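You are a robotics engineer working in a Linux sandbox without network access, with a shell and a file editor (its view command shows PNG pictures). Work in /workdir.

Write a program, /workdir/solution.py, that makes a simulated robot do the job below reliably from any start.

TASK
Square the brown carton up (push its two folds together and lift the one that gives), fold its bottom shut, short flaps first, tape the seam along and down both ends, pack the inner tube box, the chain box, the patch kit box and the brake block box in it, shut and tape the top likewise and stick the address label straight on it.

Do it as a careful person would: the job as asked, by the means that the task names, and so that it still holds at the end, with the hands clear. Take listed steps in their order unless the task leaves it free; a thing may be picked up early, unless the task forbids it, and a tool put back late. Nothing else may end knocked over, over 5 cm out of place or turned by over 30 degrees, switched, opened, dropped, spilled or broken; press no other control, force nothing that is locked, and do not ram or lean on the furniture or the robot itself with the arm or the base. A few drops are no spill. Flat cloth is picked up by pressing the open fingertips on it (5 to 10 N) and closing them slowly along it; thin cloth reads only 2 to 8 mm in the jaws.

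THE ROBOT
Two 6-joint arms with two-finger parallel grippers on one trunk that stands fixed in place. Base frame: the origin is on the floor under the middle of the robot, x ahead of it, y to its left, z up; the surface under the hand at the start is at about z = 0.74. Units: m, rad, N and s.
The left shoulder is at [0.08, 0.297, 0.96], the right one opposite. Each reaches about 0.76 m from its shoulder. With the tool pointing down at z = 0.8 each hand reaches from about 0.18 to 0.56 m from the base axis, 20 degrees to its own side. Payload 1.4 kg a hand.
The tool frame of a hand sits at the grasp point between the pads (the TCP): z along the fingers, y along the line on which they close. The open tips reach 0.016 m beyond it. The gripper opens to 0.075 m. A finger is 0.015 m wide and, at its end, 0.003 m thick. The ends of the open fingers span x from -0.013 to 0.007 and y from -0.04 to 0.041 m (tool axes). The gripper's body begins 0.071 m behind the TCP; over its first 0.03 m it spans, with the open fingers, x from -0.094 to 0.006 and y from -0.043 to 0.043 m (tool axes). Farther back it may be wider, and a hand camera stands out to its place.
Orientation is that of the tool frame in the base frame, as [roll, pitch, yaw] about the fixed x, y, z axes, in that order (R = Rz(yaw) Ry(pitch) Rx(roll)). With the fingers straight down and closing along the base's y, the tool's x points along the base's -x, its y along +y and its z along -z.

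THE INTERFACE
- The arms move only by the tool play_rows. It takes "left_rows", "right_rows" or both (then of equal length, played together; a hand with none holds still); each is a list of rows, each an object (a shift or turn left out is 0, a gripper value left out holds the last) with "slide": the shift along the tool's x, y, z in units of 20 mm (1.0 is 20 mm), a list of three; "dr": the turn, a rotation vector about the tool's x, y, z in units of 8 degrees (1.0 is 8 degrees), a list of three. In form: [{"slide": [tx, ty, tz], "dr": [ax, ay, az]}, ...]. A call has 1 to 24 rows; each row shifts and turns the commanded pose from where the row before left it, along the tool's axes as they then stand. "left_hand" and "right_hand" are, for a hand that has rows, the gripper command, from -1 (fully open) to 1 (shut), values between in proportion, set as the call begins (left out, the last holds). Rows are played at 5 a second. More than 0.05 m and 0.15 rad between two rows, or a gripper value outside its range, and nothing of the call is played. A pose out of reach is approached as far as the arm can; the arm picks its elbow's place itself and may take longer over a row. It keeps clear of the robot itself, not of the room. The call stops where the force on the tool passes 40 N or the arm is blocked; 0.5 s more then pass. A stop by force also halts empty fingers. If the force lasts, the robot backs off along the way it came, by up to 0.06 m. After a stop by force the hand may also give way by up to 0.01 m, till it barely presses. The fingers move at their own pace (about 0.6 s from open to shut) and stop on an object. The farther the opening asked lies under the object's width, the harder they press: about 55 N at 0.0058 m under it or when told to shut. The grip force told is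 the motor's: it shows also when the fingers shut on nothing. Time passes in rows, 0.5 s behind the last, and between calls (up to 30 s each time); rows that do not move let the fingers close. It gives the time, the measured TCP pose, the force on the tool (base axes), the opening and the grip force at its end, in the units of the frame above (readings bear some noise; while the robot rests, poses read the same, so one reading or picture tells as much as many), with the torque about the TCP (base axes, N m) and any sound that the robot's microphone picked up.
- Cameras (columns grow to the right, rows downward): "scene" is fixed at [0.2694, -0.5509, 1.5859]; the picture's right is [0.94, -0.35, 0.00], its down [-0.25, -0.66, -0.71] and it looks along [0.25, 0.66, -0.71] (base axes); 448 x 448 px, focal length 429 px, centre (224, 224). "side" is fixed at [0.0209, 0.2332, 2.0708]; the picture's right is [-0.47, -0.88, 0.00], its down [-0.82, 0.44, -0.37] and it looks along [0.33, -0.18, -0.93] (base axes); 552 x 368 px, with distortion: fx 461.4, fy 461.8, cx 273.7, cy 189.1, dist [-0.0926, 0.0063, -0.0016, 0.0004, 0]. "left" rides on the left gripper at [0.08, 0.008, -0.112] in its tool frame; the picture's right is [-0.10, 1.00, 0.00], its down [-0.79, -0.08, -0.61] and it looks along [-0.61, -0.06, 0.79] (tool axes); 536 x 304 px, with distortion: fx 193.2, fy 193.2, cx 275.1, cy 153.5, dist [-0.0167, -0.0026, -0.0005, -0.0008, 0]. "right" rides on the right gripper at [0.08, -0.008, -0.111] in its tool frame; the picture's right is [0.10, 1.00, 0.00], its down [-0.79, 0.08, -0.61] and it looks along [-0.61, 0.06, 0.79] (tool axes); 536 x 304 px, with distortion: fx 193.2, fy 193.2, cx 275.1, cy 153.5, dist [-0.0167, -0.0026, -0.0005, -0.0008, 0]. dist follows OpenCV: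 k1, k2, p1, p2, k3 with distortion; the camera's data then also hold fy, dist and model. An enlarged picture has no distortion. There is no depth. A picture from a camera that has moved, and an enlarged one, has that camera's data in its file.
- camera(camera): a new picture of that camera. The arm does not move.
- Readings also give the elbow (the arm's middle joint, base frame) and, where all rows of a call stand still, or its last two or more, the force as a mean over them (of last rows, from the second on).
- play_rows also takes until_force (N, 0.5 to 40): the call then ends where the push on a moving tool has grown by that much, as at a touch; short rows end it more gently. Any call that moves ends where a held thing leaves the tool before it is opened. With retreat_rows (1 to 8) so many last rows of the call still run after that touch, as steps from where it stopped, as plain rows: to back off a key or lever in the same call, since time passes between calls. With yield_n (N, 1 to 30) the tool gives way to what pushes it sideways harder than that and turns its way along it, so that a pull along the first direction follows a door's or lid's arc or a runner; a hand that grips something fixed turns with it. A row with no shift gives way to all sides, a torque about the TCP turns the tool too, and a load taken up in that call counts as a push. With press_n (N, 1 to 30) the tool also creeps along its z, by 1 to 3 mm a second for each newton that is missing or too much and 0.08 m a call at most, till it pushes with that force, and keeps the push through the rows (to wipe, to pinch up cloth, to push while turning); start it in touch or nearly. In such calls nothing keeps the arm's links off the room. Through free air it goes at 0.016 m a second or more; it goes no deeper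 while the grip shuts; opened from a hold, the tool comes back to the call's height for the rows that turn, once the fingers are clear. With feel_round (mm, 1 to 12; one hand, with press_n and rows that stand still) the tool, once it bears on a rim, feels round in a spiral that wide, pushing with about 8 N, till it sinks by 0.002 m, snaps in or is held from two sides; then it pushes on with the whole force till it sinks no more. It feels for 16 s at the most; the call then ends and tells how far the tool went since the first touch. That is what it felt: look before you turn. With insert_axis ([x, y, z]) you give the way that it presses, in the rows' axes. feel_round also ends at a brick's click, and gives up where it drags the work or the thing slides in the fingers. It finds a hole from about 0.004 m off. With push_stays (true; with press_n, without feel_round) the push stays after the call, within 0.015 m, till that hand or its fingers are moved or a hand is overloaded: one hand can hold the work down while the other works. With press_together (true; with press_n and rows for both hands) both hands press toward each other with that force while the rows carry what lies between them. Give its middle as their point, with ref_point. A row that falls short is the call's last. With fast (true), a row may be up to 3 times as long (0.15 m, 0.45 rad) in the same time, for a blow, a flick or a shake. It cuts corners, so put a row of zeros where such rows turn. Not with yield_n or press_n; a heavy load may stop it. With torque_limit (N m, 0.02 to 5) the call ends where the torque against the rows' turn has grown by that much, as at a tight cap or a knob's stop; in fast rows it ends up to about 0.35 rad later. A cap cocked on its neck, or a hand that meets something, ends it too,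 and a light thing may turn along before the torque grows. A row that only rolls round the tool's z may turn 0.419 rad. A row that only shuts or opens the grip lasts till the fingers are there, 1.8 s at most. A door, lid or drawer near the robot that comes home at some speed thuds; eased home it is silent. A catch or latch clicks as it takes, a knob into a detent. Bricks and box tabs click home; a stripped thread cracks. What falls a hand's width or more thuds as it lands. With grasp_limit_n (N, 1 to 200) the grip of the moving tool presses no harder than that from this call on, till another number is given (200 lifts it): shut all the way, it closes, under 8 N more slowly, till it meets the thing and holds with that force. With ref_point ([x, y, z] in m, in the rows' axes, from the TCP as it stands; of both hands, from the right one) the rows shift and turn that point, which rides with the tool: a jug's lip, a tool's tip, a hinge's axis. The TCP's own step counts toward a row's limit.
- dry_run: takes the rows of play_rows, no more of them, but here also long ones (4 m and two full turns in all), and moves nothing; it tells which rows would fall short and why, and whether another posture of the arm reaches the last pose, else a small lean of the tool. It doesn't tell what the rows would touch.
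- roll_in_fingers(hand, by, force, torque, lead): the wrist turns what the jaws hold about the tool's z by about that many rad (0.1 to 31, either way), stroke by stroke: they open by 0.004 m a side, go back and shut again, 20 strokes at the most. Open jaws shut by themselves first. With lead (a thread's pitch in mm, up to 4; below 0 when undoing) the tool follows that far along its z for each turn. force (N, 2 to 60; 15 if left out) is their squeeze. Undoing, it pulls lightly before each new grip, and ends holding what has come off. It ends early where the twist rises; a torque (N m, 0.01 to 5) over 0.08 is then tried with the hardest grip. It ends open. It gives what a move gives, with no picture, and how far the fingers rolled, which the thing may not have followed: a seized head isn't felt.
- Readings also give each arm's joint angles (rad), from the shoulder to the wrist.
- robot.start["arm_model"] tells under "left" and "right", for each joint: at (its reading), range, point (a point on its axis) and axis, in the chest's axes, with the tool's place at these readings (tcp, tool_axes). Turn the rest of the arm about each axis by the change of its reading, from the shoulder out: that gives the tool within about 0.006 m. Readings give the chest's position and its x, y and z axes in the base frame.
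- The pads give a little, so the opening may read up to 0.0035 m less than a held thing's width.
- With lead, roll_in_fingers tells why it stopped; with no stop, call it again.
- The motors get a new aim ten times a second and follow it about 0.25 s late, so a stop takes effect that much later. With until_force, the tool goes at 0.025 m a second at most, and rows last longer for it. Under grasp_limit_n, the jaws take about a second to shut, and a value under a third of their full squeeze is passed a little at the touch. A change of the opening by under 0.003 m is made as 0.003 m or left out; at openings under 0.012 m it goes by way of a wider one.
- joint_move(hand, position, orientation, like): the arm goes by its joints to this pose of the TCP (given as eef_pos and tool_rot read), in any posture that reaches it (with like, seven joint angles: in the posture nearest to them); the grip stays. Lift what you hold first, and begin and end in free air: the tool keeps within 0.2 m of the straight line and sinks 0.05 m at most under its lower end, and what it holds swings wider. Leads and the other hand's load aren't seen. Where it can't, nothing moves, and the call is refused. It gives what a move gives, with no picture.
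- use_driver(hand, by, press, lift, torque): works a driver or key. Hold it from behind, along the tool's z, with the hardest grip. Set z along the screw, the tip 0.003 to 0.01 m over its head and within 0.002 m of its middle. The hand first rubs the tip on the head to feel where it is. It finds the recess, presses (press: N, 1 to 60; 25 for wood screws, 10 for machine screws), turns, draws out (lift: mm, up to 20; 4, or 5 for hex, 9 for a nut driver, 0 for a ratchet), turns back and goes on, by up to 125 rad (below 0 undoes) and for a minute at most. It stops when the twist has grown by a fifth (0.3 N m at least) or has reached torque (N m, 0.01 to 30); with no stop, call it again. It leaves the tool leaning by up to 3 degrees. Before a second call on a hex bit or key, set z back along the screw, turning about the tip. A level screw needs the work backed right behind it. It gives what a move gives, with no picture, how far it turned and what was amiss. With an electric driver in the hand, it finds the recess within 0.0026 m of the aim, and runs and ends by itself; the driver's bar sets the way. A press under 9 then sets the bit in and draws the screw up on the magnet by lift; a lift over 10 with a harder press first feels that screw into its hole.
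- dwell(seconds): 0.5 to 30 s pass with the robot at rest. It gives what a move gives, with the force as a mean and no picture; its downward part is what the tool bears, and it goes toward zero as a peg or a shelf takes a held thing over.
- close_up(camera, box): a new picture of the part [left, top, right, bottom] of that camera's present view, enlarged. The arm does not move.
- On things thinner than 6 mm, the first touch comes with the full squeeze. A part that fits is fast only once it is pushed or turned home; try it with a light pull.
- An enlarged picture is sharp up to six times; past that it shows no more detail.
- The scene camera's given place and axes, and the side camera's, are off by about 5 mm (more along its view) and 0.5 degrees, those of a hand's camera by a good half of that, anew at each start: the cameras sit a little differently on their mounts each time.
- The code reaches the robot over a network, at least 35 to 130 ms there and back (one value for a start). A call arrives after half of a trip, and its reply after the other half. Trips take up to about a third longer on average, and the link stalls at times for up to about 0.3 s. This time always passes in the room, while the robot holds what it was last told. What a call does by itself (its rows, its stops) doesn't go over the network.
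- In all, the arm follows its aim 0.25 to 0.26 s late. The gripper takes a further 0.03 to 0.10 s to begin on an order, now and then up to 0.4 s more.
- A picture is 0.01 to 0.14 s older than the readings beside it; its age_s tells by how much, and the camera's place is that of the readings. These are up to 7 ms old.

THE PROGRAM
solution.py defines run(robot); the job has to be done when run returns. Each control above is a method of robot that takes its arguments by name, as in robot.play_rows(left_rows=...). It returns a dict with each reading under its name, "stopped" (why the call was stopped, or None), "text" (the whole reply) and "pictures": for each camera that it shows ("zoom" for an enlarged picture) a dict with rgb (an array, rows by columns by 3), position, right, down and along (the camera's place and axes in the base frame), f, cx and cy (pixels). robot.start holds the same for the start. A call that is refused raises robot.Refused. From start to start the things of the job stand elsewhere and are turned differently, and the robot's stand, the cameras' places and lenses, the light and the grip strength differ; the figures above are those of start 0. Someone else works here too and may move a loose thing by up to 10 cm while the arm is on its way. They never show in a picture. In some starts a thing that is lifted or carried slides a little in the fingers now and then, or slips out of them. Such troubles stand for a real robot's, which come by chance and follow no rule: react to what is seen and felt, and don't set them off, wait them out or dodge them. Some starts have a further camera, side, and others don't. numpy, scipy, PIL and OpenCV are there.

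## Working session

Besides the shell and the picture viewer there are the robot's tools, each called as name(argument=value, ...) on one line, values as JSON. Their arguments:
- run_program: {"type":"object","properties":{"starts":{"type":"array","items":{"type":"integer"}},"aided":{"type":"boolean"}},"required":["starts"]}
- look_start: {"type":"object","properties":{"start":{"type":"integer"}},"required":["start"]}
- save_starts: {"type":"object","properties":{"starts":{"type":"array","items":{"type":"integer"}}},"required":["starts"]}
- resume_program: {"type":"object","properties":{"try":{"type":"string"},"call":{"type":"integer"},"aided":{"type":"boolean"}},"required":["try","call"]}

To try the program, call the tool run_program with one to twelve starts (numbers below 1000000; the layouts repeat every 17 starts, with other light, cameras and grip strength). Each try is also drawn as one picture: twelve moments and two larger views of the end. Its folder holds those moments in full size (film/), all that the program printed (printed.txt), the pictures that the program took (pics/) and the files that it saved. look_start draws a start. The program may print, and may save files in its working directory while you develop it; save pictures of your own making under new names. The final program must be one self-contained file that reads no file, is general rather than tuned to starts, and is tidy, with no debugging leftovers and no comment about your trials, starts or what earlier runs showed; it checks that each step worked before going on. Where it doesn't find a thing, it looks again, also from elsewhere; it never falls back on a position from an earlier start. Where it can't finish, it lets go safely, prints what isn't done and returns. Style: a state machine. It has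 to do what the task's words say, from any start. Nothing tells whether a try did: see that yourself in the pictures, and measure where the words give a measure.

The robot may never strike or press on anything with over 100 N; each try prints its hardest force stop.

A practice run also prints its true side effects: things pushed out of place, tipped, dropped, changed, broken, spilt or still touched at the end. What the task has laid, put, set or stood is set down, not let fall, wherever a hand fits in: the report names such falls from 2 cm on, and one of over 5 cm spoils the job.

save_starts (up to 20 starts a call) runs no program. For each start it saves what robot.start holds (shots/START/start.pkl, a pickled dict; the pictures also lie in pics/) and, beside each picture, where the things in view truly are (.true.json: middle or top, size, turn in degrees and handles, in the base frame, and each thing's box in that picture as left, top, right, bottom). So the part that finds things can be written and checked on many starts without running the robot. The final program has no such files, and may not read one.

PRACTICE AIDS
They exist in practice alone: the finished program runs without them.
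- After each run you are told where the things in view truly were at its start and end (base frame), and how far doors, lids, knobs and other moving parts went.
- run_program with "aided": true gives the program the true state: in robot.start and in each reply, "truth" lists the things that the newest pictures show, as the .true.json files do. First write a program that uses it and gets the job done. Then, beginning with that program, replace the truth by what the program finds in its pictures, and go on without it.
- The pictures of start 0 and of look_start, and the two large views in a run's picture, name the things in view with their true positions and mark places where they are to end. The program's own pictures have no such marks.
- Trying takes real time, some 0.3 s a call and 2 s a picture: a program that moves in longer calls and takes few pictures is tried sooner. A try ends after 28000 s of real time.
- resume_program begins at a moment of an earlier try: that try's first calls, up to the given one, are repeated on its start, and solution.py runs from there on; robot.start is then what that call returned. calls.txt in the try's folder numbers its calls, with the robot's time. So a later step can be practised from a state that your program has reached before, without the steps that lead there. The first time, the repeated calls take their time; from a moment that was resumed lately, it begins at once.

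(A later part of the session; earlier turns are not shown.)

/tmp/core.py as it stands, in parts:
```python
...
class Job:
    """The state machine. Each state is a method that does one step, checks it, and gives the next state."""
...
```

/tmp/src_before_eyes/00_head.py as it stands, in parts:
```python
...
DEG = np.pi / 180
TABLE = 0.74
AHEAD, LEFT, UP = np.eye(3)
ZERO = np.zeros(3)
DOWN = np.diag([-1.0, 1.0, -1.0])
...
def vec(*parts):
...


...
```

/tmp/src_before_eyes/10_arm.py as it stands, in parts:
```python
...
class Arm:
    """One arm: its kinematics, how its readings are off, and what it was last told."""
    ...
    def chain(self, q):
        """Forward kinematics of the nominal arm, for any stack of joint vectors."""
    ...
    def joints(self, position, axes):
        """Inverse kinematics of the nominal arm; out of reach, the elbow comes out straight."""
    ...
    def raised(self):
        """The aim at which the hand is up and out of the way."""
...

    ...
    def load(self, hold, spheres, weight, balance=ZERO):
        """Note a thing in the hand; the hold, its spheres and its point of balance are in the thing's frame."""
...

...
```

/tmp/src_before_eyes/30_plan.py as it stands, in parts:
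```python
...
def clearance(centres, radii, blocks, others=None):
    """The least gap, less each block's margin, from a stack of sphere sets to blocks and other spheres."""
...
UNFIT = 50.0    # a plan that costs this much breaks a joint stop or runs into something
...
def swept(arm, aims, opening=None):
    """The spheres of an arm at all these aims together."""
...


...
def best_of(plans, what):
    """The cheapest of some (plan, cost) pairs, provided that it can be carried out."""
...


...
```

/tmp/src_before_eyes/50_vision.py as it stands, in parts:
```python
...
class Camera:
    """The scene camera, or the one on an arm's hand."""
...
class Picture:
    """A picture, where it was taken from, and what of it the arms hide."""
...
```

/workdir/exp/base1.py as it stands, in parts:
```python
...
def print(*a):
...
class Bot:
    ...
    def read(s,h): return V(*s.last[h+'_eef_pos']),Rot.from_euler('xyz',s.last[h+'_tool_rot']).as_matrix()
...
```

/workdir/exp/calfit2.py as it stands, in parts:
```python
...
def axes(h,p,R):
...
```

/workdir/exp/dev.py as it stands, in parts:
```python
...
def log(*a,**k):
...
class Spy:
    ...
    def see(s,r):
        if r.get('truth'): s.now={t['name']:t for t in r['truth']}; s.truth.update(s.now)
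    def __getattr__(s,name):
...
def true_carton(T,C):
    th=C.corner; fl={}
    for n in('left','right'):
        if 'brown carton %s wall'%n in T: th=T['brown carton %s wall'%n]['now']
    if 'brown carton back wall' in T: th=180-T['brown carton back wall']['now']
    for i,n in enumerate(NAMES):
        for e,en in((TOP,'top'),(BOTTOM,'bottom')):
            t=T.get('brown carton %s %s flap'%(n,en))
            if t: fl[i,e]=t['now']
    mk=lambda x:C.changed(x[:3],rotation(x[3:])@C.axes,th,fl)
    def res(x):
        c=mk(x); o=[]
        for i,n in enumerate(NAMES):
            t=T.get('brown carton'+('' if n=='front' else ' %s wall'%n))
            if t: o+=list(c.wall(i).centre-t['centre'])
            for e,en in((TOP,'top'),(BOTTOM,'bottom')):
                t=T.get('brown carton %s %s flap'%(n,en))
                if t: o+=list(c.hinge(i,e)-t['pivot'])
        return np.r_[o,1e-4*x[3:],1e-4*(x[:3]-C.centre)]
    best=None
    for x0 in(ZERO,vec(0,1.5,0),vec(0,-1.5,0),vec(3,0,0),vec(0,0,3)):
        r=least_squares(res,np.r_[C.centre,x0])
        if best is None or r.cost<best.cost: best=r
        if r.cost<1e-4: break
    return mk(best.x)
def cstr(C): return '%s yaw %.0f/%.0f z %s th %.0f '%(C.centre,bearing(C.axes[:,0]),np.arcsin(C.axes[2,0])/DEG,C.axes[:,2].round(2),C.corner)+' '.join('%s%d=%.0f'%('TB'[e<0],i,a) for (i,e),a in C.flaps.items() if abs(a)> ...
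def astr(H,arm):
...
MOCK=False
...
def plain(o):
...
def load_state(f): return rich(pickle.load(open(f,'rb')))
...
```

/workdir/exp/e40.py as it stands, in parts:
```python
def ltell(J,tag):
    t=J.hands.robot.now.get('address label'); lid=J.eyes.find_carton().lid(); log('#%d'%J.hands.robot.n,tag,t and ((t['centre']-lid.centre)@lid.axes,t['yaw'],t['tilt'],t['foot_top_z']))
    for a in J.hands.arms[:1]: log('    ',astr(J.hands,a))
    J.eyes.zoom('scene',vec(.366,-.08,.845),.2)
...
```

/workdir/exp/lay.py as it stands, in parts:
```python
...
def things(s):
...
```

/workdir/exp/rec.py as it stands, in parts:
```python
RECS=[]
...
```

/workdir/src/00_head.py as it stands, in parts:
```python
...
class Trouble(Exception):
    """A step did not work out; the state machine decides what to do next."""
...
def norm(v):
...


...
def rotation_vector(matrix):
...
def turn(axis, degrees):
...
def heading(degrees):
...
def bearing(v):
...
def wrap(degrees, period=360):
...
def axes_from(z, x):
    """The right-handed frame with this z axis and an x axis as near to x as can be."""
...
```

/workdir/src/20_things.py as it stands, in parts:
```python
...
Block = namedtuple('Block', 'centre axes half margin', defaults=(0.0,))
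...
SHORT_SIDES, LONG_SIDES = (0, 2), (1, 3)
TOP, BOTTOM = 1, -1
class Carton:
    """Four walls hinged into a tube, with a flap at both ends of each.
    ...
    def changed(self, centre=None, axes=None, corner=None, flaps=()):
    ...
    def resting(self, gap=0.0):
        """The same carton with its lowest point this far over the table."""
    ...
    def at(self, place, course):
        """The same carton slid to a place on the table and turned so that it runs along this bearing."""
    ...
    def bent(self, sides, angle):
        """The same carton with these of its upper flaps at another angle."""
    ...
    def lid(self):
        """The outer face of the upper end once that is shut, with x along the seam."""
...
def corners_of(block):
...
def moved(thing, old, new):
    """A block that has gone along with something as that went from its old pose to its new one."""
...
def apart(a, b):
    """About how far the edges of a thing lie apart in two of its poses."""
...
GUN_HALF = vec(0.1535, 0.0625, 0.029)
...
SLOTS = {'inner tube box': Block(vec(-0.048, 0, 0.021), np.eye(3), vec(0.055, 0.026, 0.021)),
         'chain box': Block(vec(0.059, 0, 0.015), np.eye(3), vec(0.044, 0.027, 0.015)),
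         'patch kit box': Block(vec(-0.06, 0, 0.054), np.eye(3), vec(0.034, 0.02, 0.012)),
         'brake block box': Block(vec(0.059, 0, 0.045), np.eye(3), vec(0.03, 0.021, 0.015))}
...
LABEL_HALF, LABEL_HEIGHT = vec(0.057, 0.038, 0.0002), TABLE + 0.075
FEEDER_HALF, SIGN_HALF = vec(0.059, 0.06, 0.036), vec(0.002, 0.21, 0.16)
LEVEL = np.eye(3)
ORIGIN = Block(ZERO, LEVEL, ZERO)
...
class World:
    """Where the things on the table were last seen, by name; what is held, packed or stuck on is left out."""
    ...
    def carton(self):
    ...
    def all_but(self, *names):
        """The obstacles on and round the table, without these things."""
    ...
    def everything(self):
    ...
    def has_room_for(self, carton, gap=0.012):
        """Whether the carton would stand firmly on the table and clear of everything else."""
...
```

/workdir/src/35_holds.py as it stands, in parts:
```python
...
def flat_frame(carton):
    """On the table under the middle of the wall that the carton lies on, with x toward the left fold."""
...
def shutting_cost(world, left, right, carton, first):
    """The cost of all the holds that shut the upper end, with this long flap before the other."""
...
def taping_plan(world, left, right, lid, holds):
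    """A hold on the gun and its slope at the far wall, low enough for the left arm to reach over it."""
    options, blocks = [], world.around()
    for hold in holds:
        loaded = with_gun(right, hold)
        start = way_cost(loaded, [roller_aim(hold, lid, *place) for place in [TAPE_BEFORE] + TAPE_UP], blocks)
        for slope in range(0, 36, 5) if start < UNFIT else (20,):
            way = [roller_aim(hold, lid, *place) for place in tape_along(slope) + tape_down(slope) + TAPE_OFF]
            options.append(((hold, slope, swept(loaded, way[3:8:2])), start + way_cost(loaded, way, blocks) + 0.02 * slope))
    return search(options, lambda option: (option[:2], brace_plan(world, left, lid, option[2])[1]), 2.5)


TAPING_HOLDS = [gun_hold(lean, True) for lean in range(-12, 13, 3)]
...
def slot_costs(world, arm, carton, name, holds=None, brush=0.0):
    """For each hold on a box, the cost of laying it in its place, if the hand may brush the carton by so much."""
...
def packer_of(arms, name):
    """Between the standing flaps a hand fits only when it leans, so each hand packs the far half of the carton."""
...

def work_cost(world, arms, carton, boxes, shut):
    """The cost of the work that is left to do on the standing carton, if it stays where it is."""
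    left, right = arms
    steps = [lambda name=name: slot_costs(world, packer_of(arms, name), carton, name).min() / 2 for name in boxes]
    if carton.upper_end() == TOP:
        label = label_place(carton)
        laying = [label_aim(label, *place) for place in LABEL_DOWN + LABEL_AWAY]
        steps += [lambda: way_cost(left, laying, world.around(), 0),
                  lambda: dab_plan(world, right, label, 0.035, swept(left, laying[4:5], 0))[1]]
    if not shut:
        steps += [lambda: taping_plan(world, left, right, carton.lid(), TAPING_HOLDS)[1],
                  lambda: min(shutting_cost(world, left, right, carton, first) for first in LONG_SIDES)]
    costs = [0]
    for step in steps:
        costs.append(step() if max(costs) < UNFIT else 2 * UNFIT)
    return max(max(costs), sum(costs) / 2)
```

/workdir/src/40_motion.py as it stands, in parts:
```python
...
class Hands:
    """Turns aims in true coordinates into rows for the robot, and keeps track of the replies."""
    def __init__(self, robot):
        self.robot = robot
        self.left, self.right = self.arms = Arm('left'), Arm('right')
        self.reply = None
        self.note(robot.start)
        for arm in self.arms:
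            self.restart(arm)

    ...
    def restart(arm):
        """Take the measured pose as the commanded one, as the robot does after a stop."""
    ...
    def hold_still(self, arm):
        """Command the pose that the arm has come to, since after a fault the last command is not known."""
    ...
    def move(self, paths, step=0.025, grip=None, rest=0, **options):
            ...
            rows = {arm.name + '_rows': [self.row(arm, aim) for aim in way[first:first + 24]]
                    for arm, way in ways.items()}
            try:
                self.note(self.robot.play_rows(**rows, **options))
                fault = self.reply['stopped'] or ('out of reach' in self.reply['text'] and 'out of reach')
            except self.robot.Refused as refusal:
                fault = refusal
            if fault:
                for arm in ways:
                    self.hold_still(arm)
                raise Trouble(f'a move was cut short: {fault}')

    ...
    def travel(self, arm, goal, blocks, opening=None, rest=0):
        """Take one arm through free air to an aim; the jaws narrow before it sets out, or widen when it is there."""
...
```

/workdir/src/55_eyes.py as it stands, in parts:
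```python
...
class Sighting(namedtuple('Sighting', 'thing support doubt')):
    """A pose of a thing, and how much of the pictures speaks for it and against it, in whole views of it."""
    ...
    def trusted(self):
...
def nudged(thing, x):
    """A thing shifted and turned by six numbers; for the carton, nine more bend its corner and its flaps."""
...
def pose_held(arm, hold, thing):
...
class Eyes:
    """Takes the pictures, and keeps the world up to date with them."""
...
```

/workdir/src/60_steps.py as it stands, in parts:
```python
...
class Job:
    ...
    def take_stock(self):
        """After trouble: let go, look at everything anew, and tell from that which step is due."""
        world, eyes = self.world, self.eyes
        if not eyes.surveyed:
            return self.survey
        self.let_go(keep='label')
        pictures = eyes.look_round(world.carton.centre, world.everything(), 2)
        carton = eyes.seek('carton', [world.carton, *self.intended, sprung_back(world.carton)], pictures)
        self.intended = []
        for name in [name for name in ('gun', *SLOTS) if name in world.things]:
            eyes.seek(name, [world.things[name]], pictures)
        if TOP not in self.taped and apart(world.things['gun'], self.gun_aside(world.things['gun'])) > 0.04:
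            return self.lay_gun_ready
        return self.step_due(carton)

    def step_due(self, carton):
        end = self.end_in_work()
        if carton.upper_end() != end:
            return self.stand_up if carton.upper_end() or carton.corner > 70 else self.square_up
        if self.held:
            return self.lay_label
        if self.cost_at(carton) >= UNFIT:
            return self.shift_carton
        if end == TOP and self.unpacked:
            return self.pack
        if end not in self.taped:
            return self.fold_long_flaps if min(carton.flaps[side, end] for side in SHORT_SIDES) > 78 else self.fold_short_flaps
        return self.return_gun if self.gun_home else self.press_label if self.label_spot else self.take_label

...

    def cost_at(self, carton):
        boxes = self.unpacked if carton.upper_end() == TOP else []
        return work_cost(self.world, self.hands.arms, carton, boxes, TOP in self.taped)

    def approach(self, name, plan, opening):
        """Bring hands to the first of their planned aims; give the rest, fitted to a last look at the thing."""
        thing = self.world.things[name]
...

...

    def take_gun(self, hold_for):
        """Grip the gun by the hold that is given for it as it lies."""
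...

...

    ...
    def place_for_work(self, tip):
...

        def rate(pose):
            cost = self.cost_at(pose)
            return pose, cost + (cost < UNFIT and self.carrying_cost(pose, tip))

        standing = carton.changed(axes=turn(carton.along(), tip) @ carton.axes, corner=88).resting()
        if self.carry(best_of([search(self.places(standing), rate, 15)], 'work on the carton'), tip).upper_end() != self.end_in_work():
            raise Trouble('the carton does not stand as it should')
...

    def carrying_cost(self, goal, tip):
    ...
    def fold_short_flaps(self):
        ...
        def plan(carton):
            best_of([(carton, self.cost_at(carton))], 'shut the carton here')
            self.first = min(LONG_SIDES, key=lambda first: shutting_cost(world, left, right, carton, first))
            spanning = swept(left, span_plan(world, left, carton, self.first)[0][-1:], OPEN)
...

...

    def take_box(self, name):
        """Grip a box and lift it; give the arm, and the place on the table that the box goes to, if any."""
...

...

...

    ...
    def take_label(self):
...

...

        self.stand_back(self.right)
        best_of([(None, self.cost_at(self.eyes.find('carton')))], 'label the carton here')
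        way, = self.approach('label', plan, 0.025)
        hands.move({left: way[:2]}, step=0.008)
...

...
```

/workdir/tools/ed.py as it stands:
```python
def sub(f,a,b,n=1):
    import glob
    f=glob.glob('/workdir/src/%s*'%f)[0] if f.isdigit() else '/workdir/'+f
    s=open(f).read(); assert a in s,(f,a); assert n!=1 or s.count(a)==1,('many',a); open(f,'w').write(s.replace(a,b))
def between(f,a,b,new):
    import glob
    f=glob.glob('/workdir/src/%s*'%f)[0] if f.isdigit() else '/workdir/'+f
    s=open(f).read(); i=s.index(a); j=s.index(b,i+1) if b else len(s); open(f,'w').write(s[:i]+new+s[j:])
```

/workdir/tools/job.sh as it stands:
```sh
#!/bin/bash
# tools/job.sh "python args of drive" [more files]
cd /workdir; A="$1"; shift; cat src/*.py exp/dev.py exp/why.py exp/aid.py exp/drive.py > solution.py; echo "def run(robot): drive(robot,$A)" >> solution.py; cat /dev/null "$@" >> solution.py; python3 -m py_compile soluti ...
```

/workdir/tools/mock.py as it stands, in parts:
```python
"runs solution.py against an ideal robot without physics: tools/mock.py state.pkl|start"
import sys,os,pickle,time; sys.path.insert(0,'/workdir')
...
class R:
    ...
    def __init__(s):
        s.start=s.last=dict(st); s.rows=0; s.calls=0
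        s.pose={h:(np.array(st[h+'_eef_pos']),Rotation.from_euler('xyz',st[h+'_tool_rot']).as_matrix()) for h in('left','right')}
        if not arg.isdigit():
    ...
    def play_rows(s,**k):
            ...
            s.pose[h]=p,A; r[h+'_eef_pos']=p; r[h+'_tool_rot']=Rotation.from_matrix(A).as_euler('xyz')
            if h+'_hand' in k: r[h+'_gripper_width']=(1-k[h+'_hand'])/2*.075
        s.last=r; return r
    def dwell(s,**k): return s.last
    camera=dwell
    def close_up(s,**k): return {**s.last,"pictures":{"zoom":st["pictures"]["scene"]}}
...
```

```bash
cd /workdir; cat > exp/aid.py <<'EOF'
# ---- dev: mock eyes, and logging of the real ones against the truth
import json,os,sys
HYBRID=False; RECS=[]
TRUE_NAME={'gun':'red tape gun','label':'address label','feeder':'label feeder','sign':'carton leaflet'}
def mock_eyes():
    def survey(s):
        H,W=s.hands,s.world; n=int(os.environ.get('LAY',14)); L=json.load(open('/workdir/exp/layouts.json'))[str(n%17)]; rg=s.rg=np.random.default_rng(n); T=W.things
        for a in H.arms:
            a.offset=rg.normal(0,1,6)*vec(.8,.5,.6,3,1.6,3)*DEG; q=a.joints(vec(.4,.2*a.side,.85),DOWN); a.shift=ZERO; a.shift=a.chain(q).position-a.chain(q+a.offset).position; H.restart(a)
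        x,y,u=L['carton']; c=Carton(ZERO,turn(UP,u+90)@np.array([[0,0,1.],[1,0,0],[0,1,0]]),2).resting(); s.surveyed=T['carton']=c.changed(c.centre+vec(x,y,TABLE)-flat_frame(c).centre)
        T['gun']=Block(vec(*L['gun'][:2],.769),turn(UP,L['gun'][2]),GUN_HALF)
        for n,b in zip(SLOTS,L['boxes']): T[n]=Block(vec(*b[:2],TABLE+SLOTS[n].half[2]),turn(UP,b[2]),SLOTS[n].half)
        T['label']=Block(vec(*L['label'][:2],.815),turn(UP,L['label'][2]+90),LABEL_HALF); T['feeder']=moved(Block(vec(0.026, 0, -0.039),LEVEL,FEEDER_HALF),ORIGIN,T['label'])
        W.table_edge=L['edge']; a,b,m=L['sign']; A=turn(UP,-np.arcsin((a-b)/.42)/DEG)@turn(LEFT,35)
        T['sign']=Block(vec((a+b)/2,m,TABLE)+.16*A[:,2],A,SIGN_HALF); W.walls=[Block(vec(.4,y+.61,1),LEVEL,vec(1,.1,1),.03),Block(vec(.4,y-.79,1),LEVEL,vec(1,.1,1))]
        for a in H.arms: H.travel(a,a.raised(),W.everything())
    def find(s,name,*e):
        s.world.things[name]=t=e[0] if e else s.world.things[name]; who=sys._getframe(1).f_code.co_name
        if who=='approach' and s.rg.random()<float(os.environ.get('PUSH',0)) and name not in('label','gun') and sys._getframe(2).f_code.co_name not in('pinch','tape'):
            for _ in range(50):
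                u=nudged(t,np.r_[heading(s.rg.uniform(0,360))*s.rg.uniform(.04,.1),0,0,s.rg.uniform(-30,30)])
                if s.world.has_room_for(u) if name=='carton' else u.centre[0]>s.world.table_edge+.05 and clearance(corners_of(u),0,s.world.all_but(name))>.01:
                    s.world.things[name]=t=u; log('   pushed',name,u.centre,round(bearing(u.axes[:,0])),sys._getframe(2).f_code.co_name); break
        return t
    Eyes.survey=survey; Eyes.find=find; Eyes.find_held=lambda s,arm,name,hold,thing:hold; Eyes.shoot=Eyes.close_up=lambda *a:None; Eyes.glance=lambda *a:[]
    Eyes.sight=lambda s,name,g,*a:Sighting(g[0],1*(name!='label'),0); Eyes.tape_shows=lambda *a:True
    def width(H,a):
        f=sys._getframe(1)
        while f and f.f_code.co_name not in('take_gun','pinch','take_box','let_go'): f=f.f_back
        n=f and f.f_code.co_name
        return {'take_gun':.022,'pinch':.0026}.get(n) or (2*f.f_locals['half'][1] if n=='take_box' else .04 if len(a.cargo) else a.opening)
    Hands.width=width
def true_thing(T,name,old):
    if name=='carton': return true_carton(T,old) if any('brown carton' in k for k in T) else None
    t=T.get(TRUE_NAME.get(name,name))
    return t and old._replace(centre=vec(*t['centre']),axes=turn(UP,t['yaw']+90*(name=='label')))
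def errors(name,a,b):
    "text and size of the error of a against the true b"
    per={'gun':360,'feeder':90}.get(name,180); d=(a.centre-b.centre)*1e3; u=wrap(bearing(a.axes[:,0])-bearing(b.axes[:,0]),per); txt='%+.0f %+.0f %+.0f yaw%+.1f'%(*d,u); size=norm(d)+abs(u)*1.5
    if name=='carton':
        f=[(k,a.flaps[k]-b.flaps[k]) for k in a.flaps]; txt+=' th%+.0f '%(a.corner-b.corner)+' '.join('%s%d%+.0f'%('TB'[k[1]<0],k[0],e) for k,e in f if abs(e)>2.5)
        size=max(size,2*abs(a.corner-b.corner),*[abs(e)*(.3 if b.flaps[k]>80 and k[0] in SHORT_SIDES else 1) for k,e in f])
    return txt,size
def watch_eyes():
    pinit,sight,held=Picture.__init__,Eyes.sight,Eyes.find_held
    def _pinit(s,camera,data,hands):
        pinit(s,camera,data,hands); s.raw=(camera.name,hands.robot.n,{k:v for k,v in data.items() if k!='rgb'},{k:v for k,v in hands.reply.items() if k.endswith(('eef_pos','tool_rot','gripper_width'))})
    def record(s,kind,name,pictures,**more):
        RECS.append(plain(dict(kind=kind,name=name,n=s.hands.robot.n,pictures=[p.raw for p in pictures],world=s.world,truth=dict(s.hands.robot.now),eyes=eyes_state(s),arms=[copy(a) for a in s.hands.arms],**more)))
        with open('finds.pkl','ab') as f: pickle.dump(RECS.pop(),f)
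    def _sight(s,name,guesses,pictures,*a):
        t=time.process_time(); r=sight(s,name,guesses,pictures,*a); who=[f.name for f in traceback.extract_stack()[:-1] if f.name not in('find','approach','seek')][-1]
        record(s,'sight',name,pictures,guesses=list(guesses),args=a,who=who); true=true_thing(s.hands.robot.now,name,guesses[0]); txt,size=errors(name,r.thing,true) if true else ('',0)
        log('#%d %s %s'%(s.hands.robot.n,who,name),cstr(true or r.thing) if name=='carton' else '%s %.0f'%(r.thing.centre,bearing(r.thing.axes[:,0])),'| off %.0f'%(1e3*apart(guesses[0],r.thing)),'%s %.2f/%.2f %.0fs'%(''.join(p.camera.name[0] for p in pictures[:4]),*r[1:],time.process_time()-t),txt,'<<<<' if size>8 else '')
        if HYBRID and true and (size>8 or not r.trusted()) and name not in('sign','label','feeder'): return Sighting(true,1,0)
        return r
    def _held(s,arm,name,hold,thing):
        glance=s.glance; P=[]; s.glance=lambda *a:P.extend(glance(*a)) or P
        try: new=held(s,arm,name,hold,thing)
        finally: del s.glance
        record(s,'held',name,P,arm=arm.name,hold=hold,thing=thing); t=s.hands.robot.now.get(TRUE_NAME.get(name,name)); a,b=(pose_held(arm,h,thing) for h in(hold,new))
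        log('#%d held %s slid %s %s'%(s.hands.robot.n,name,((new.point-hold.point)@hold.axes*1e3).round(),(rotation_vector(hold.axes.T@new.axes)/DEG).round(1)),*(['%s tilt%+.1f |'%(errors(name,p,true_thing(s.hands.robot.now,name,p))[0],np.arccos(min(1,p.axes[2,2]))/DEG-t['tilt']) for p in(a,b)] if t else []))
        return hold if HYBRID and t and norm(a.centre-t['centre'])<norm(b.centre-t['centre'])-.002 else new
    Picture.__init__=_pinit; Eyes.sight=_sight; Eyes.find_held=_held
def eyes_state(E): return dict(cams={c.name:(c.mount,c.error,c.tint) for c in E.cameras.values()},first=E.first[None].raw,surveyed=E.surveyed)
def eyes_from(d,H,W):
    E=Eyes.__new__(Eyes); E.hands,E.world,E.surveyed,E.cameras=H,W,d['surveyed'],{}
    for arm in(None,)+H.arms:
        c=E.cameras[arm]=Camera.__new__(Camera); c.arm=arm; c.name=arm.name if arm else 'scene'; c.mount,c.error,c.tint=d['cams'][c.name]
    data=d['first'][2]; E.first={None:Picture(E.cameras[None],dict(data,rgb=np.zeros((round(2*data['cy']),round(2*data['cx']),3),np.uint8)),H)}
    return E


EOF
cat > exp/drive.py <<'EOF'
def save_job(J,state):
    if MOCK: return
    r=J.hands.robot; J.hands.robot=None; keep={k:v for k,v in J.__dict__.items() if k not in('hands','left','right','world','eyes')}; keep['held']={a.name:h for a,h in J.held.items()}
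    pickle.dump(plain(dict(n=r.n,truth=r.truth,state=state,H=J.hands,W=J.world,E=eyes_state(J.eyes),J=keep)),open('state%d.pkl'%r.n,'wb')); J.hands.robot=r
def make_job(robot,path=None):
    mock_eyes() if MOCK else watch_eyes()
    if not path: return Job(Spy(robot)),'survey'
    d=load_state(path); J=Job.__new__(Job); J.__dict__.update(d['J']); J.hands,J.world=d['H'],d['W']; J.left,J.right=J.hands.arms; J.held={getattr(J,a):h for a,h in J.held.items()}
    J.hands.robot=r=Spy(robot,d['n']); r.truth={**d['truth'],**r.truth}; J.eyes=eyes_from(d['E'],J.hands,J.world); J.eyes.rg=np.random.default_rng(0)
    return J,d['state']
def drive(robot,path=None,until=None,count=99,state=None,hybrid=False,troubles=6):
    global HYBRID; HYBRID=hybrid
    J,st=make_job(robot,path); state=getattr(J,state or st); failures=Counter()
    while state and count:
        log('=== #%d %s t=%.0f cpu=%.0f'%(J.hands.robot.n,state.__name__,J.hands.reply['time_s'],time.process_time()),cstr(J.world.carton) if MOCK and J.world.things else ''); count-=1; WHY.clear()
        try: state=state()
        except Trouble as e:
            log('TROUBLE',e,'#%d'%J.hands.robot.n,[f.name+':%d'%f.lineno for f in traceback.extract_tb(e.__traceback__)[1:]]); MOCK or print(state.__name__,e)
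            if 'posture' in str(e): log(*(WHY[::max(1,len(WHY)//6)] if MOCK else WHY[-2:]),sep='\n')
            elif not MOCK: log(*[astr(J.hands,a) for a in J.hands.arms],sep='\n')
            key=state,len(J.taped),len(J.unpacked); failures[key]+=1; state=J.take_stock if failures[key]<TRIES else J.finish; troubles-=1
            if troubles<0: count=0
        except Exception:
            log(traceback.format_exc()); raise
        save_job(J,state and state.__name__)
        if state and state.__name__==until: break
    log('=== end #%d'%J.hands.robot.n)
    return J
EOF
cd tools; python3 - <<'EOF'
from ed import *
sub('40','''                for arm in ways:
                    self.hold_still(arm)''','''                for arm in self.arms:
                    self.hold_still(arm)''')
sub('exp/dev.py',"s.now={t['name']:t for t in r['truth']}; s.truth","s.now={**({} if 'left_eef_pos' in r else s.now),**{t['name']:t for t in r['truth']}}; s.truth")
sub('tools/mock.py','    camera=dwell','    camera=joint_move=dwell')
EOF
cd ..; tools/job.sh None; OMP_NUM_THREADS=1 python3 tools/mock.py 14 2>&1 | cut -c1-220
```

```text
=== #0 survey t=0 cpu=1 
=== #2 lay_gun_ready t=0 cpu=1 [ 0.4   -0.12   0.746] yaw 90/0 z [1. 0. 0.] th 2 
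=== #22 square_up t=0 cpu=1 [ 0.4   -0.12   0.746] yaw 90/0 z [1. 0. 0.] th 2 
=== #51 stand_up t=0 cpu=13 [ 0.4   -0.108  0.823] yaw 90/0 z [1. 0. 0.] th 84 
=== #61 fold_short_flaps t=0 cpu=23 [ 0.4  -0.1   0.87] yaw 86/0 z [ 0. -0. -1.] th 84 
=== #76 fold_long_flaps t=0 cpu=29 [ 0.4  -0.1   0.87] yaw 86/0 z [ 0. -0. -1.] th 84 B0=95 B2=95
=== #111 tape t=0 cpu=30 [ 0.4  -0.1   0.87] yaw 86/0 z [ 0. -0. -1.] th 84 B0=90 B1=90 B2=90 B3=90
=== #160 check_tape t=0 cpu=35 [ 0.4  -0.1   0.87] yaw 86/0 z [ 0. -0. -1.] th 84 B0=90 B1=90 B2=90 B3=90
=== #165 stand_up t=0 cpu=35 [ 0.4  -0.1   0.87] yaw 86/0 z [ 0. -0. -1.] th 90 B0=90 B1=90 B2=90 B3=90
=== #188 pack t=0 cpu=61 [ 0.38  -0.1    0.792] yaw 90/0 z [-0.  0.  1.] th 90 B0=90 B1=90 B2=90 B3=90
=== #209 pack t=0 cpu=62 [ 0.38  -0.1    0.792] yaw 90/0 z [-0.  0.  1.] th 90 B0=90 B1=90 B2=90 B3=90
=== #233 pack t=0 cpu=64 [ 0.38  -0.1    0.792] yaw 90/0 z [-0.  0.  1.] th 90 B0=90 B1=90 B2=90 B3=90
=== #257 pack t=0 cpu=65 [ 0.38  -0.1    0.792] yaw 90/0 z [-0.  0.  1.] th 90 B0=90 B1=90 B2=90 B3=90
=== #278 pack t=0 cpu=69 [ 0.38  -0.1    0.792] yaw 90/0 z [-0.  0.  1.] th 90 B0=90 B1=90 B2=90 B3=90
=== #298 pack t=0 cpu=70 [ 0.38  -0.1    0.792] yaw 90/0 z [-0.  0.  1.] th 90 B0=90 B1=90 B2=90 B3=90
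=== #319 pack t=0 cpu=74 [ 0.38  -0.1    0.792] yaw 90/0 z [-0.  0.  1.] th 90 B0=90 B1=90 B2=90 B3=90
=== #344 fold_short_flaps t=0 cpu=76 [ 0.38  -0.1    0.792] yaw 90/0 z [-0.  0.  1.] th 90 B0=90 B1=90 B2=90 B3=90
=== #362 fold_long_flaps t=0 cpu=81 [ 0.38  -0.1    0.792] yaw 90/0 z [-0.  0.  1.] th 90 T0=95 B0=90 B1=90 T2=95 B2=90 B3=90
=== #397 tape t=0 cpu=82 [ 0.38  -0.1    0.792] yaw 90/0 z [-0.  0.  1.] th 90 T0=90 B0=90 T1=90 B1=90 T2=90 B2=90 T3=90 B3=90
TROUBLE no posture serves to brace the carton #425 ['tape:2028', 'approach:1697', '<lambda>:2028', 'best_of:561']
taping_plan right 73 of 8: 0:joints[ 26  -5 174 -94 -27 -14]; 1:joints[ 31  -2 172 -95 -32 -16]; 2:joints[ 32  -2 172 -98 -30 -10]
taping_plan right 166 of 12: 4:joints[ 75  91  26 -28 -79 -88]; 4:[0.02 0.   0.82] sph50/58 -1mm; 4:[0.02 0.   0.88] sph55/58 -11mm; 4:trunk* sph55/58 -10mm; 5:joints[ 75  99  12 -21 -79 -89]; 5:[0.02 0.   0.82] sph50/58
taping_plan right 145 of 12: 4:joints[ 74  92  13  -9 -85 -72]; 4:[0.02 0.   0.88] sph55/58 -13mm; 4:trunk* sph55/58 -12mm; 5:joints[ 74  93  13  -9 -85 -73]; 5:[0.02 0.   0.88] sph55/58 -18mm; 5:trunk* sph55/58 -17mm
taping_plan right 167 of 12: 3:joints[ 74  94  13 -13 -86 -72]; 3:[0.02 0.   0.88] sph55/58 -21mm; 3:trunk* sph55/58 -22mm; 4:joints[ 74  94  13 -10 -88 -76]; 4:[0.02 0.   0.88] sph55/58 -23mm; 4:trunk* sph55/58 -22mm
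taping_plan right 60 of 12: 6:joints[ 72  60  50  13 -88 -31]; 7:joints[ 72  56  63   6 -86 -24]
taping_plan right 81 of 12: 3:joints[ 73  76  21  30 -84 -21]; 4:joints[ 73  80  13  39 -87 -23]; 5:joints[ 73  81  13  39 -88 -23]; 6:joints[ 73  81  13  43 -91 -26]; 7:joints[ 73  78  22  39 -90 -20]; 8:joints[ 73  78 
=== #425 take_stock t=0 cpu=86 [ 0.38  -0.1    0.792] yaw 90/0 z [-0.  0.  1.] th 90 T0=90 B0=90 T1=90 B1=90 T2=90 B2=90 T3=90 B3=90
=== #449 shift_carton t=0 cpu=91 [ 0.38  -0.1    0.792] yaw 90/0 z [-0.  0.  1.] th 90 T0=90 B0=90 T1=90 B1=90 T2=90 B2=90 T3=90 B3=90
TROUBLE no posture serves to work on the carton #449 ['shift_carton:1938', 'place_for_work:1918', 'best_of:561']
taping_plan right 74 of 8: 0:joints[ 28  -1 171 -95 -33 -16]; 1:joints[ 33   2 168 -96 -37 -17]; 2:joints[ 33   2 168 -99 -35 -12]
brace_plan left 79 of 2: 1:arm sph43/49 -8mm; 1:arm* sph27/49 -8mm
taping_plan right 127 of 12: 4:joints[ 71  88  16 -17 -76 -71]; 5:joints[ 71  91  12 -16 -76 -72]; 5:[0.02 0.   0.88] sph55/58 -2mm; 6:joints[ 71  91  13 -14 -80 -75]; 6:[0.02 0.   0.88] sph55/58 -2mm; 6:trunk* sph55/58 
taping_plan right 73 of 8: 0:joints[ 19  -8 175 -92 -21 -13]; 1:joints[ 26  -5 174 -94 -27 -14]; 2:joints[ 26  -5 174 -96 -24  -9]
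pinch_plan right 86 of 5: 0:[ 0.28 -0.12  0.88] sph4/49 -16mm; 3:[ 0.35 -0.23  0.79] sph6/49 -10mm; 3:[ 0.35 -0.19  0.84] sph6/49 -8mm; 4:[ 0.35 -0.23  0.79] sph6/49 -10mm; 4:[ 0.35 -0.19  0.84] sph6/49 -8mm
taping_plan right 171 of 12: 2:joints[ 65  98  13 -23 -83 -83]; 2:[0.02 0.   0.88] sph56/58 -11mm; 2:trunk* sph56/58 -11mm; 3:joints[ 66  97  13 -22 -84 -83]; 3:[0.02 0.   0.88] sph56/58 -11mm; 3:trunk* sph56/58 -12mm
pinch_plan left 85 of 8: 0:[ 0.4  -0.03  0.79] sph3/49 -7mm; 0:[ 0.45 -0.14  0.86] sph14/49 -4mm; 1:[ 0.4  -0.03  0.79] sph3/49 -7mm; 2:[ 0.4  -0.03  0.79] sph3/49 -7mm; 2:[ 0.4  -0.07  0.84] sph3/49 -5mm; 3:[ 0.4  -0.03
=== #449 take_stock t=0 cpu=176 [ 0.38  -0.1    0.792] yaw 90/0 z [-0.  0.  1.] th 90 T0=90 B0=90 T1=90 B1=90 T2=90 B2=90 T3=90 B3=90
=== #459 shift_carton t=0 cpu=180 [ 0.38  -0.1    0.792] yaw 90/0 z [-0.  0.  1.] th 90 T0=90 B0=90 T1=90 B1=90 T2=90 B2=90 T3=90 B3=90
TROUBLE no posture serves to work on the carton #459 ['shift_carton:1938', 'place_for_work:1918', 'best_of:561']
taping_plan right 74 of 8: 0:joints[ 28  -1 171 -95 -33 -16]; 1:joints[ 33   2 168 -96 -37 -17]; 2:joints[ 33   2 168 -99 -35 -12]
brace_plan left 79 of 2: 1:arm sph43/49 -8mm; 1:arm* sph27/49 -8mm
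taping_plan right 127 of 12: 4:joints[ 71  88  16 -17 -76 -71]; 5:joints[ 71  91  12 -16 -76 -72]; 5:[0.02 0.   0.88] sph55/58 -2mm; 6:joints[ 71  91  13 -14 -80 -75]; 6:[0.02 0.   0.88] sph55/58 -2mm; 6:trunk* sph55/58 
taping_plan right 73 of 8: 0:joints[ 19  -8 175 -92 -21 -13]; 1:joints[ 26  -5 174 -94 -27 -14]; 2:joints[ 26  -5 174 -96 -24  -9]
pinch_plan right 86 of 5: 0:[ 0.28 -0.12  0.88] sph4/49 -16mm; 3:[ 0.35 -0.23  0.79] sph6/49 -10mm; 3:[ 0.35 -0.19  0.84] sph6/49 -8mm; 4:[ 0.35 -0.23  0.79] sph6/49 -10mm; 4:[ 0.35 -0.19  0.84] sph6/49 -8mm
taping_plan right 171 of 12: 2:joints[ 65  98  13 -23 -83 -83]; 2:[0.02 0.   0.88] sph56/58 -11mm; 2:trunk* sph56/58 -11mm; 3:joints[ 66  97  13 -22 -84 -83]; 3:[0.02 0.   0.88] sph56/58 -11mm; 3:trunk* sph56/58 -12mm
pinch_plan left 85 of 8: 0:[ 0.4  -0.03  0.79] sph3/49 -7mm; 0:[ 0.45 -0.14  0.86] sph14/49 -4mm; 1:[ 0.4  -0.03  0.79] sph3/49 -7mm; 2:[ 0.4  -0.03  0.79] sph3/49 -7mm; 2:[ 0.4  -0.07  0.84] sph3/49 -5mm; 3:[ 0.4  -0.03
=== #459 take_stock t=0 cpu=259 [ 0.38  -0.1    0.792] yaw 90/0 z [-0.  0.  1.] th 90 T0=90 B0=90 T1=90 B1=90 T2=90 B2=90 T3=90 B3=90
=== #469 shift_carton t=0 cpu=262 [ 0.38  -0.1    0.792] yaw 90/0 z [-0.  0.  1.] th 90 T0=90 B0=90 T1=90 B1=90 T2=90 B2=90 T3=90 B3=90
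TROUBLE no posture serves to work on the carton #469 ['shift_carton:1938', 'place_for_work:1918', 'best_of:561']
taping_plan right 74 of 8: 0:joints[ 28  -1 171 -95 -33 -16]; 1:joints[ 33   2 168 -96 -37 -17]; 2:joints[ 33   2 168 -99 -35 -12]
brace_plan left 79 of 2: 1:arm sph43/49 -8mm; 1:arm* sph27/49 -8mm
taping_plan right 127 of 12: 4:joints[ 71  88  16 -17 -76 -71]; 5:joints[ 71  91  12 -16 -76 -72]; 5:[0.02 0.   0.88] sph55/58 -2mm; 6:joints[ 71  91  13 -14 -80 -75]; 6:[0.02 0.   0.88] sph55/58 -2mm; 6:trunk* sph55/58 
taping_plan right 73 of 8: 0:joints[ 19  -8 175 -92 -21 -13]; 1:joints[ 26  -5 174 -94 -27 -14]; 2:joints[ 26  -5 174 -96 -24  -9]
pinch_plan right 86 of 5: 0:[ 0.28 -0.12  0.88] sph4/49 -16mm; 3:[ 0.35 -0.23  0.79] sph6/49 -10mm; 3:[ 0.35 -0.19  0.84] sph6/49 -8mm; 4:[ 0.35 -0.23  0.79] sph6/49 -10mm; 4:[ 0.35 -0.19  0.84] sph6/49 -8mm
taping_plan right 171 of 12: 2:joints[ 65  98  13 -23 -83 -83]; 2:[0.02 0.   0.88] sph56/58 -11mm; 2:trunk* sph56/58 -11mm; 3:joints[ 66  97  13 -22 -84 -83]; 3:[0.02 0.   0.88] sph56/58 -11mm; 3:trunk* sph56/58 -12mm
pinch_plan left 85 of 8: 0:[ 0.4  -0.03  0.79] sph3/49 -7mm; 0:[ 0.45 -0.14  0.86] sph14/49 -4mm; 1:[ 0.4  -0.03  0.79] sph3/49 -7mm; 2:[ 0.4  -0.03  0.79] sph3/49 -7mm; 2:[ 0.4  -0.07  0.84] sph3/49 -5mm; 3:[ 0.4  -0.03
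=== #469 take_stock t=0 cpu=342 [ 0.38  -0.1    0.792] yaw 90/0 z [-0.  0.  1.] th 90 T0=90 B0=90 T1=90 B1=90 T2=90 B2=90 T3=90 B3=90
=== #479 shift_carton t=0 cpu=344 [ 0.38  -0.1    0.792] yaw 90/0 z [-0.  0.  1.] th 90 T0=90 B0=90 T1=90 B1=90 T2=90 B2=90 T3=90 B3=90
TROUBLE no posture serves to work on the carton #479 ['shift_carton:1938', 'place_for_work:1918', 'best_of:561']
taping_plan right 74 of 8: 0:joints[ 28  -1 171 -95 -33 -16]; 1:joints[ 33   2 168 -96 -37 -17]; 2:joints[ 33   2 168 -99 -35 -12]
brace_plan left 79 of 2: 1:arm sph43/49 -8mm; 1:arm* sph27/49 -8mm
taping_plan right 127 of 12: 4:joints[ 71  88  16 -17 -76 -71]; 5:joints[ 71  91  12 -16 -76 -72]; 5:[0.02 0.   0.88] sph55/58 -2mm; 6:joints[ 71  91  13 -14 -80 -75]; 6:[0.02 0.   0.88] sph55/58 -2mm; 6:trunk* sph55/58 
taping_plan right 73 of 8: 0:joints[ 19  -8 175 -92 -21 -13]; 1:joints[ 26  -5 174 -94 -27 -14]; 2:joints[ 26  -5 174 -96 -24  -9]
pinch_plan right 86 of 5: 0:[ 0.28 -0.12  0.88] sph4/49 -16mm; 3:[ 0.35 -0.23  0.79] sph6/49 -10mm; 3:[ 0.35 -0.19  0.84] sph6/49 -8mm; 4:[ 0.35 -0.23  0.79] sph6/49 -10mm; 4:[ 0.35 -0.19  0.84] sph6/49 -8mm
taping_plan right 171 of 12: 2:joints[ 65  98  13 -23 -83 -83]; 2:[0.02 0.   0.88] sph56/58 -11mm; 2:trunk* sph56/58 -11mm; 3:joints[ 66  97  13 -22 -84 -83]; 3:[0.02 0.   0.88] sph56/58 -11mm; 3:trunk* sph56/58 -12mm
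pinch_plan left 85 of 8: 0:[ 0.4  -0.03  0.79] sph3/49 -7mm; 0:[ 0.45 -0.14  0.86] sph14/49 -4mm; 1:[ 0.4  -0.03  0.79] sph3/49 -7mm; 2:[ 0.4  -0.03  0.79] sph3/49 -7mm; 2:[ 0.4  -0.07  0.84] sph3/49 -5mm; 3:[ 0.4  -0.03
=== #479 take_stock t=0 cpu=384 [ 0.38  -0.1    0.792] yaw 90/0 z [-0.  0.  1.] th 90 T0=90 B0=90 T1=90 B1=90 T2=90 B2=90 T3=90 B3=90
=== #489 shift_carton t=0 cpu=386 [ 0.38  -0.1    0.792] yaw 90/0 z [-0.  0.  1.] th 90 T0=90 B0=90 T1=90 B1=90 T2=90 B2=90 T3=90 B3=90
TROUBLE no posture serves to work on the carton #489 ['shift_carton:1938', 'place_for_work:1918', 'best_of:561']
taping_plan right 74 of 8: 0:joints[ 28  -1 171 -95 -33 -16]; 1:joints[ 33   2 168 -96 -37 -17]; 2:joints[ 33   2 168 -99 -35 -12]
brace_plan left 79 of 2: 1:arm sph43/49 -8mm; 1:arm* sph27/49 -8mm
taping_plan right 127 of 12: 4:joints[ 71  88  16 -17 -76 -71]; 5:joints[ 71  91  12 -16 -76 -72]; 5:[0.02 0.   0.88] sph55/58 -2mm; 6:joints[ 71  91  13 -14 -80 -75]; 6:[0.02 0.   0.88] sph55/58 -2mm; 6:trunk* sph55/58 
taping_plan right 73 of 8: 0:joints[ 19  -8 175 -92 -21 -13]; 1:joints[ 26  -5 174 -94 -27 -14]; 2:joints[ 26  -5 174 -96 -24  -9]
pinch_plan right 86 of 5: 0:[ 0.28 -0.12  0.88] sph4/49 -16mm; 3:[ 0.35 -0.23  0.79] sph6/49 -10mm; 3:[ 0.35 -0.19  0.84] sph6/49 -8mm; 4:[ 0.35 -0.23  0.79] sph6/49 -10mm; 4:[ 0.35 -0.19  0.84] sph6/49 -8mm
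taping_plan right 171 of 12: 2:joints[ 65  98  13 -23 -83 -83]; 2:[0.02 0.   0.88] sph56/58 -11mm; 2:trunk* sph56/58 -11mm; 3:joints[ 66  97  13 -22 -84 -83]; 3:[0.02 0.   0.88] sph56/58 -11mm; 3:trunk* sph56/58 -12mm
pinch_plan left 85 of 8: 0:[ 0.4  -0.03  0.79] sph3/49 -7mm; 0:[ 0.45 -0.14  0.86] sph14/49 -4mm; 1:[ 0.4  -0.03  0.79] sph3/49 -7mm; 2:[ 0.4  -0.03  0.79] sph3/49 -7mm; 2:[ 0.4  -0.07  0.84] sph3/49 -5mm; 3:[ 0.4  -0.03
=== #489 finish t=0 cpu=426 [ 0.38  -0.1    0.792] yaw 90/0 z [-0.  0.  1.] th 90 T0=90 B0=90 T1=90 B1=90 T2=90 B2=90 T3=90 B3=90
Not done: shutting and taping the top, putting the tape gun back, sticking the label on
=== end #489
mock ok: 489 calls 3889 rows ~1120 s, cpu 427.6
```

```bash
cd /workdir/tools; python3 - <<'EOF'
from ed import *
sub('35',"swept(loaded, way[3:8:2])","swept(loaded, way[3:9])")
sub('35','''    left, right = arms
    steps = [''','''    (left, right), carton = arms, carton.bent(range(4), 0)
    steps = [''')
sub('35','''    costs = [0]
    for step in steps:
        costs.append(step() if max(costs) < UNFIT else 2 * UNFIT)
    return max(max(costs), sum(costs) / 2)
''','''    return all(step() < UNFIT for step in steps)
''')
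sub('35','''def work_cost(world, arms, carton, boxes, shut):
    """The cost of the work that is left to do on the standing carton, if it stays where it is."""''','''def can_work(world, arms, carton, boxes, shut):
    """Whether the work that is left to do on the standing carton can be done where it stands."""''')
sub('35',".min() / 2 for name in boxes",".min() for name in boxes")
sub('60','''    def cost_at(self, carton):''','''    def workable(self, carton):''')
sub('60','return work_cost(','return can_work(')
sub('60','if self.cost_at(carton) >= UNFIT:','if not self.workable(carton):')
sub('60','''            cost = self.cost_at(pose)
            return pose, cost + (cost < UNFIT and self.carrying_cost(pose, tip))
''','''            return pose, 0 if self.carrying_cost(pose, tip) < UNFIT and self.workable(pose) else UNFIT
''')
sub('60','rate, 15)','rate, 0)')
sub('60','''            best_of([(carton, self.cost_at(carton))], 'shut the carton here')
''','''            if not self.workable(carton):
                raise Trouble('the carton cannot be shut where it stands')
''')
sub('60','''        best_of([(None, self.cost_at(self.eyes.find('carton')))], 'label the carton here')
''','''        if not self.workable(self.eyes.find('carton')):
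            return self.shift_carton
''')
sub('exp/drive.py',"log(*(WHY[::max(1,len(WHY)//6)] if MOCK else WHY[-2:]),sep='\\n')","log(*[w[:200] for w in WHY[-2:]],sep='\\n')")
EOF
cd ..; cat > exp/map.py <<'EOF'
exec(open('/workdir/exp/replay.py').read())
end=int(sys.argv[1]); arms=Arm('left'),Arm('right'); W=World(); W.walls=[Block(vec(.4,.55,1),LEVEL,vec(1,.1,1),.03)]
C=Carton(ZERO,axes_from(end*UP,LEFT),88)
if end==TOP: C=C.changed(flaps={(k,BOTTOM):90 for k in range(4)})
C=C.resting()
for u in(80,84,88,92):
    for y in(-.06,-.09,-.12,-.15):
        o=[]
        for x in(.35,.38,.41,.44,.47):
            c=C.at(vec(x,y),u); r=[taping_plan(W,*arms,c.lid(),TAPING_HOLDS)[1],min(shutting_cost(W,*arms,c,f) for f in LONG_SIDES)]
            if end==TOP: r.append(max(slot_costs(W,packer_of(arms,n),c,n).min() for n in SLOTS))
            o.append('/'.join('%2.0f'%v if v<UNFIT else '--' for v in r))
        print(u,y,'  '.join(o),flush=True)
EOF
(OMP_NUM_THREADS=1 nice python3 exp/map.py 1 > /tmp/map_top.txt 2>&1; OMP_NUM_THREADS=1 nice python3 exp/map.py -1 > /tmp/map_bot.txt 2>&1) &
tools/job.sh "None,troubles=0"; OMP_NUM_THREADS=1 python3 tools/mock.py 14 2>&1 | cut -c1-150 | tail -9
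```

```text
=== #445 check_tape t=0 cpu=43 [ 0.38  -0.1    0.792] yaw 90/0 z [-0.  0.  1.] th 90 T0=90 B0=90 T1=90 B1=90 T2=90 B2=90 T3=90 B3=90
=== #450 return_gun t=0 cpu=43 [ 0.38  -0.1    0.792] yaw 90/0 z [-0.  0.  1.] th 90 T0=90 B0=90 T1=90 B1=90 T2=90 B2=90 T3=90 B3=90
=== #470 take_label t=0 cpu=44 [ 0.38  -0.1    0.792] yaw 90/0 z [-0.  0.  1.] th 90 T0=90 B0=90 T1=90 B1=90 T2=90 B2=90 T3=90 B3=90
=== #484 lay_label t=0 cpu=44 [ 0.38  -0.1    0.792] yaw 90/0 z [-0.  0.  1.] th 90 T0=90 B0=90 T1=90 B1=90 T2=90 B2=90 T3=90 B3=90
=== #503 press_label t=0 cpu=44 [ 0.38  -0.1    0.792] yaw 90/0 z [-0.  0.  1.] th 90 T0=90 B0=90 T1=90 B1=90 T2=90 B2=90 T3=90 B3=90
=== #519 finish t=0 cpu=44 [ 0.38  -0.1    0.792] yaw 90/0 z [-0.  0.  1.] th 90 T0=90 B0=90 T1=90 B1=90 T2=90 B2=90 T3=90 B3=90
Done.
=== end #520
mock ok: 520 calls 3490 rows ~1062 s, cpu 44.6
```

```bash
cd /workdir; tools/job.sh "None,hybrid=True,troubles=3"
```

```text
(no output)
```

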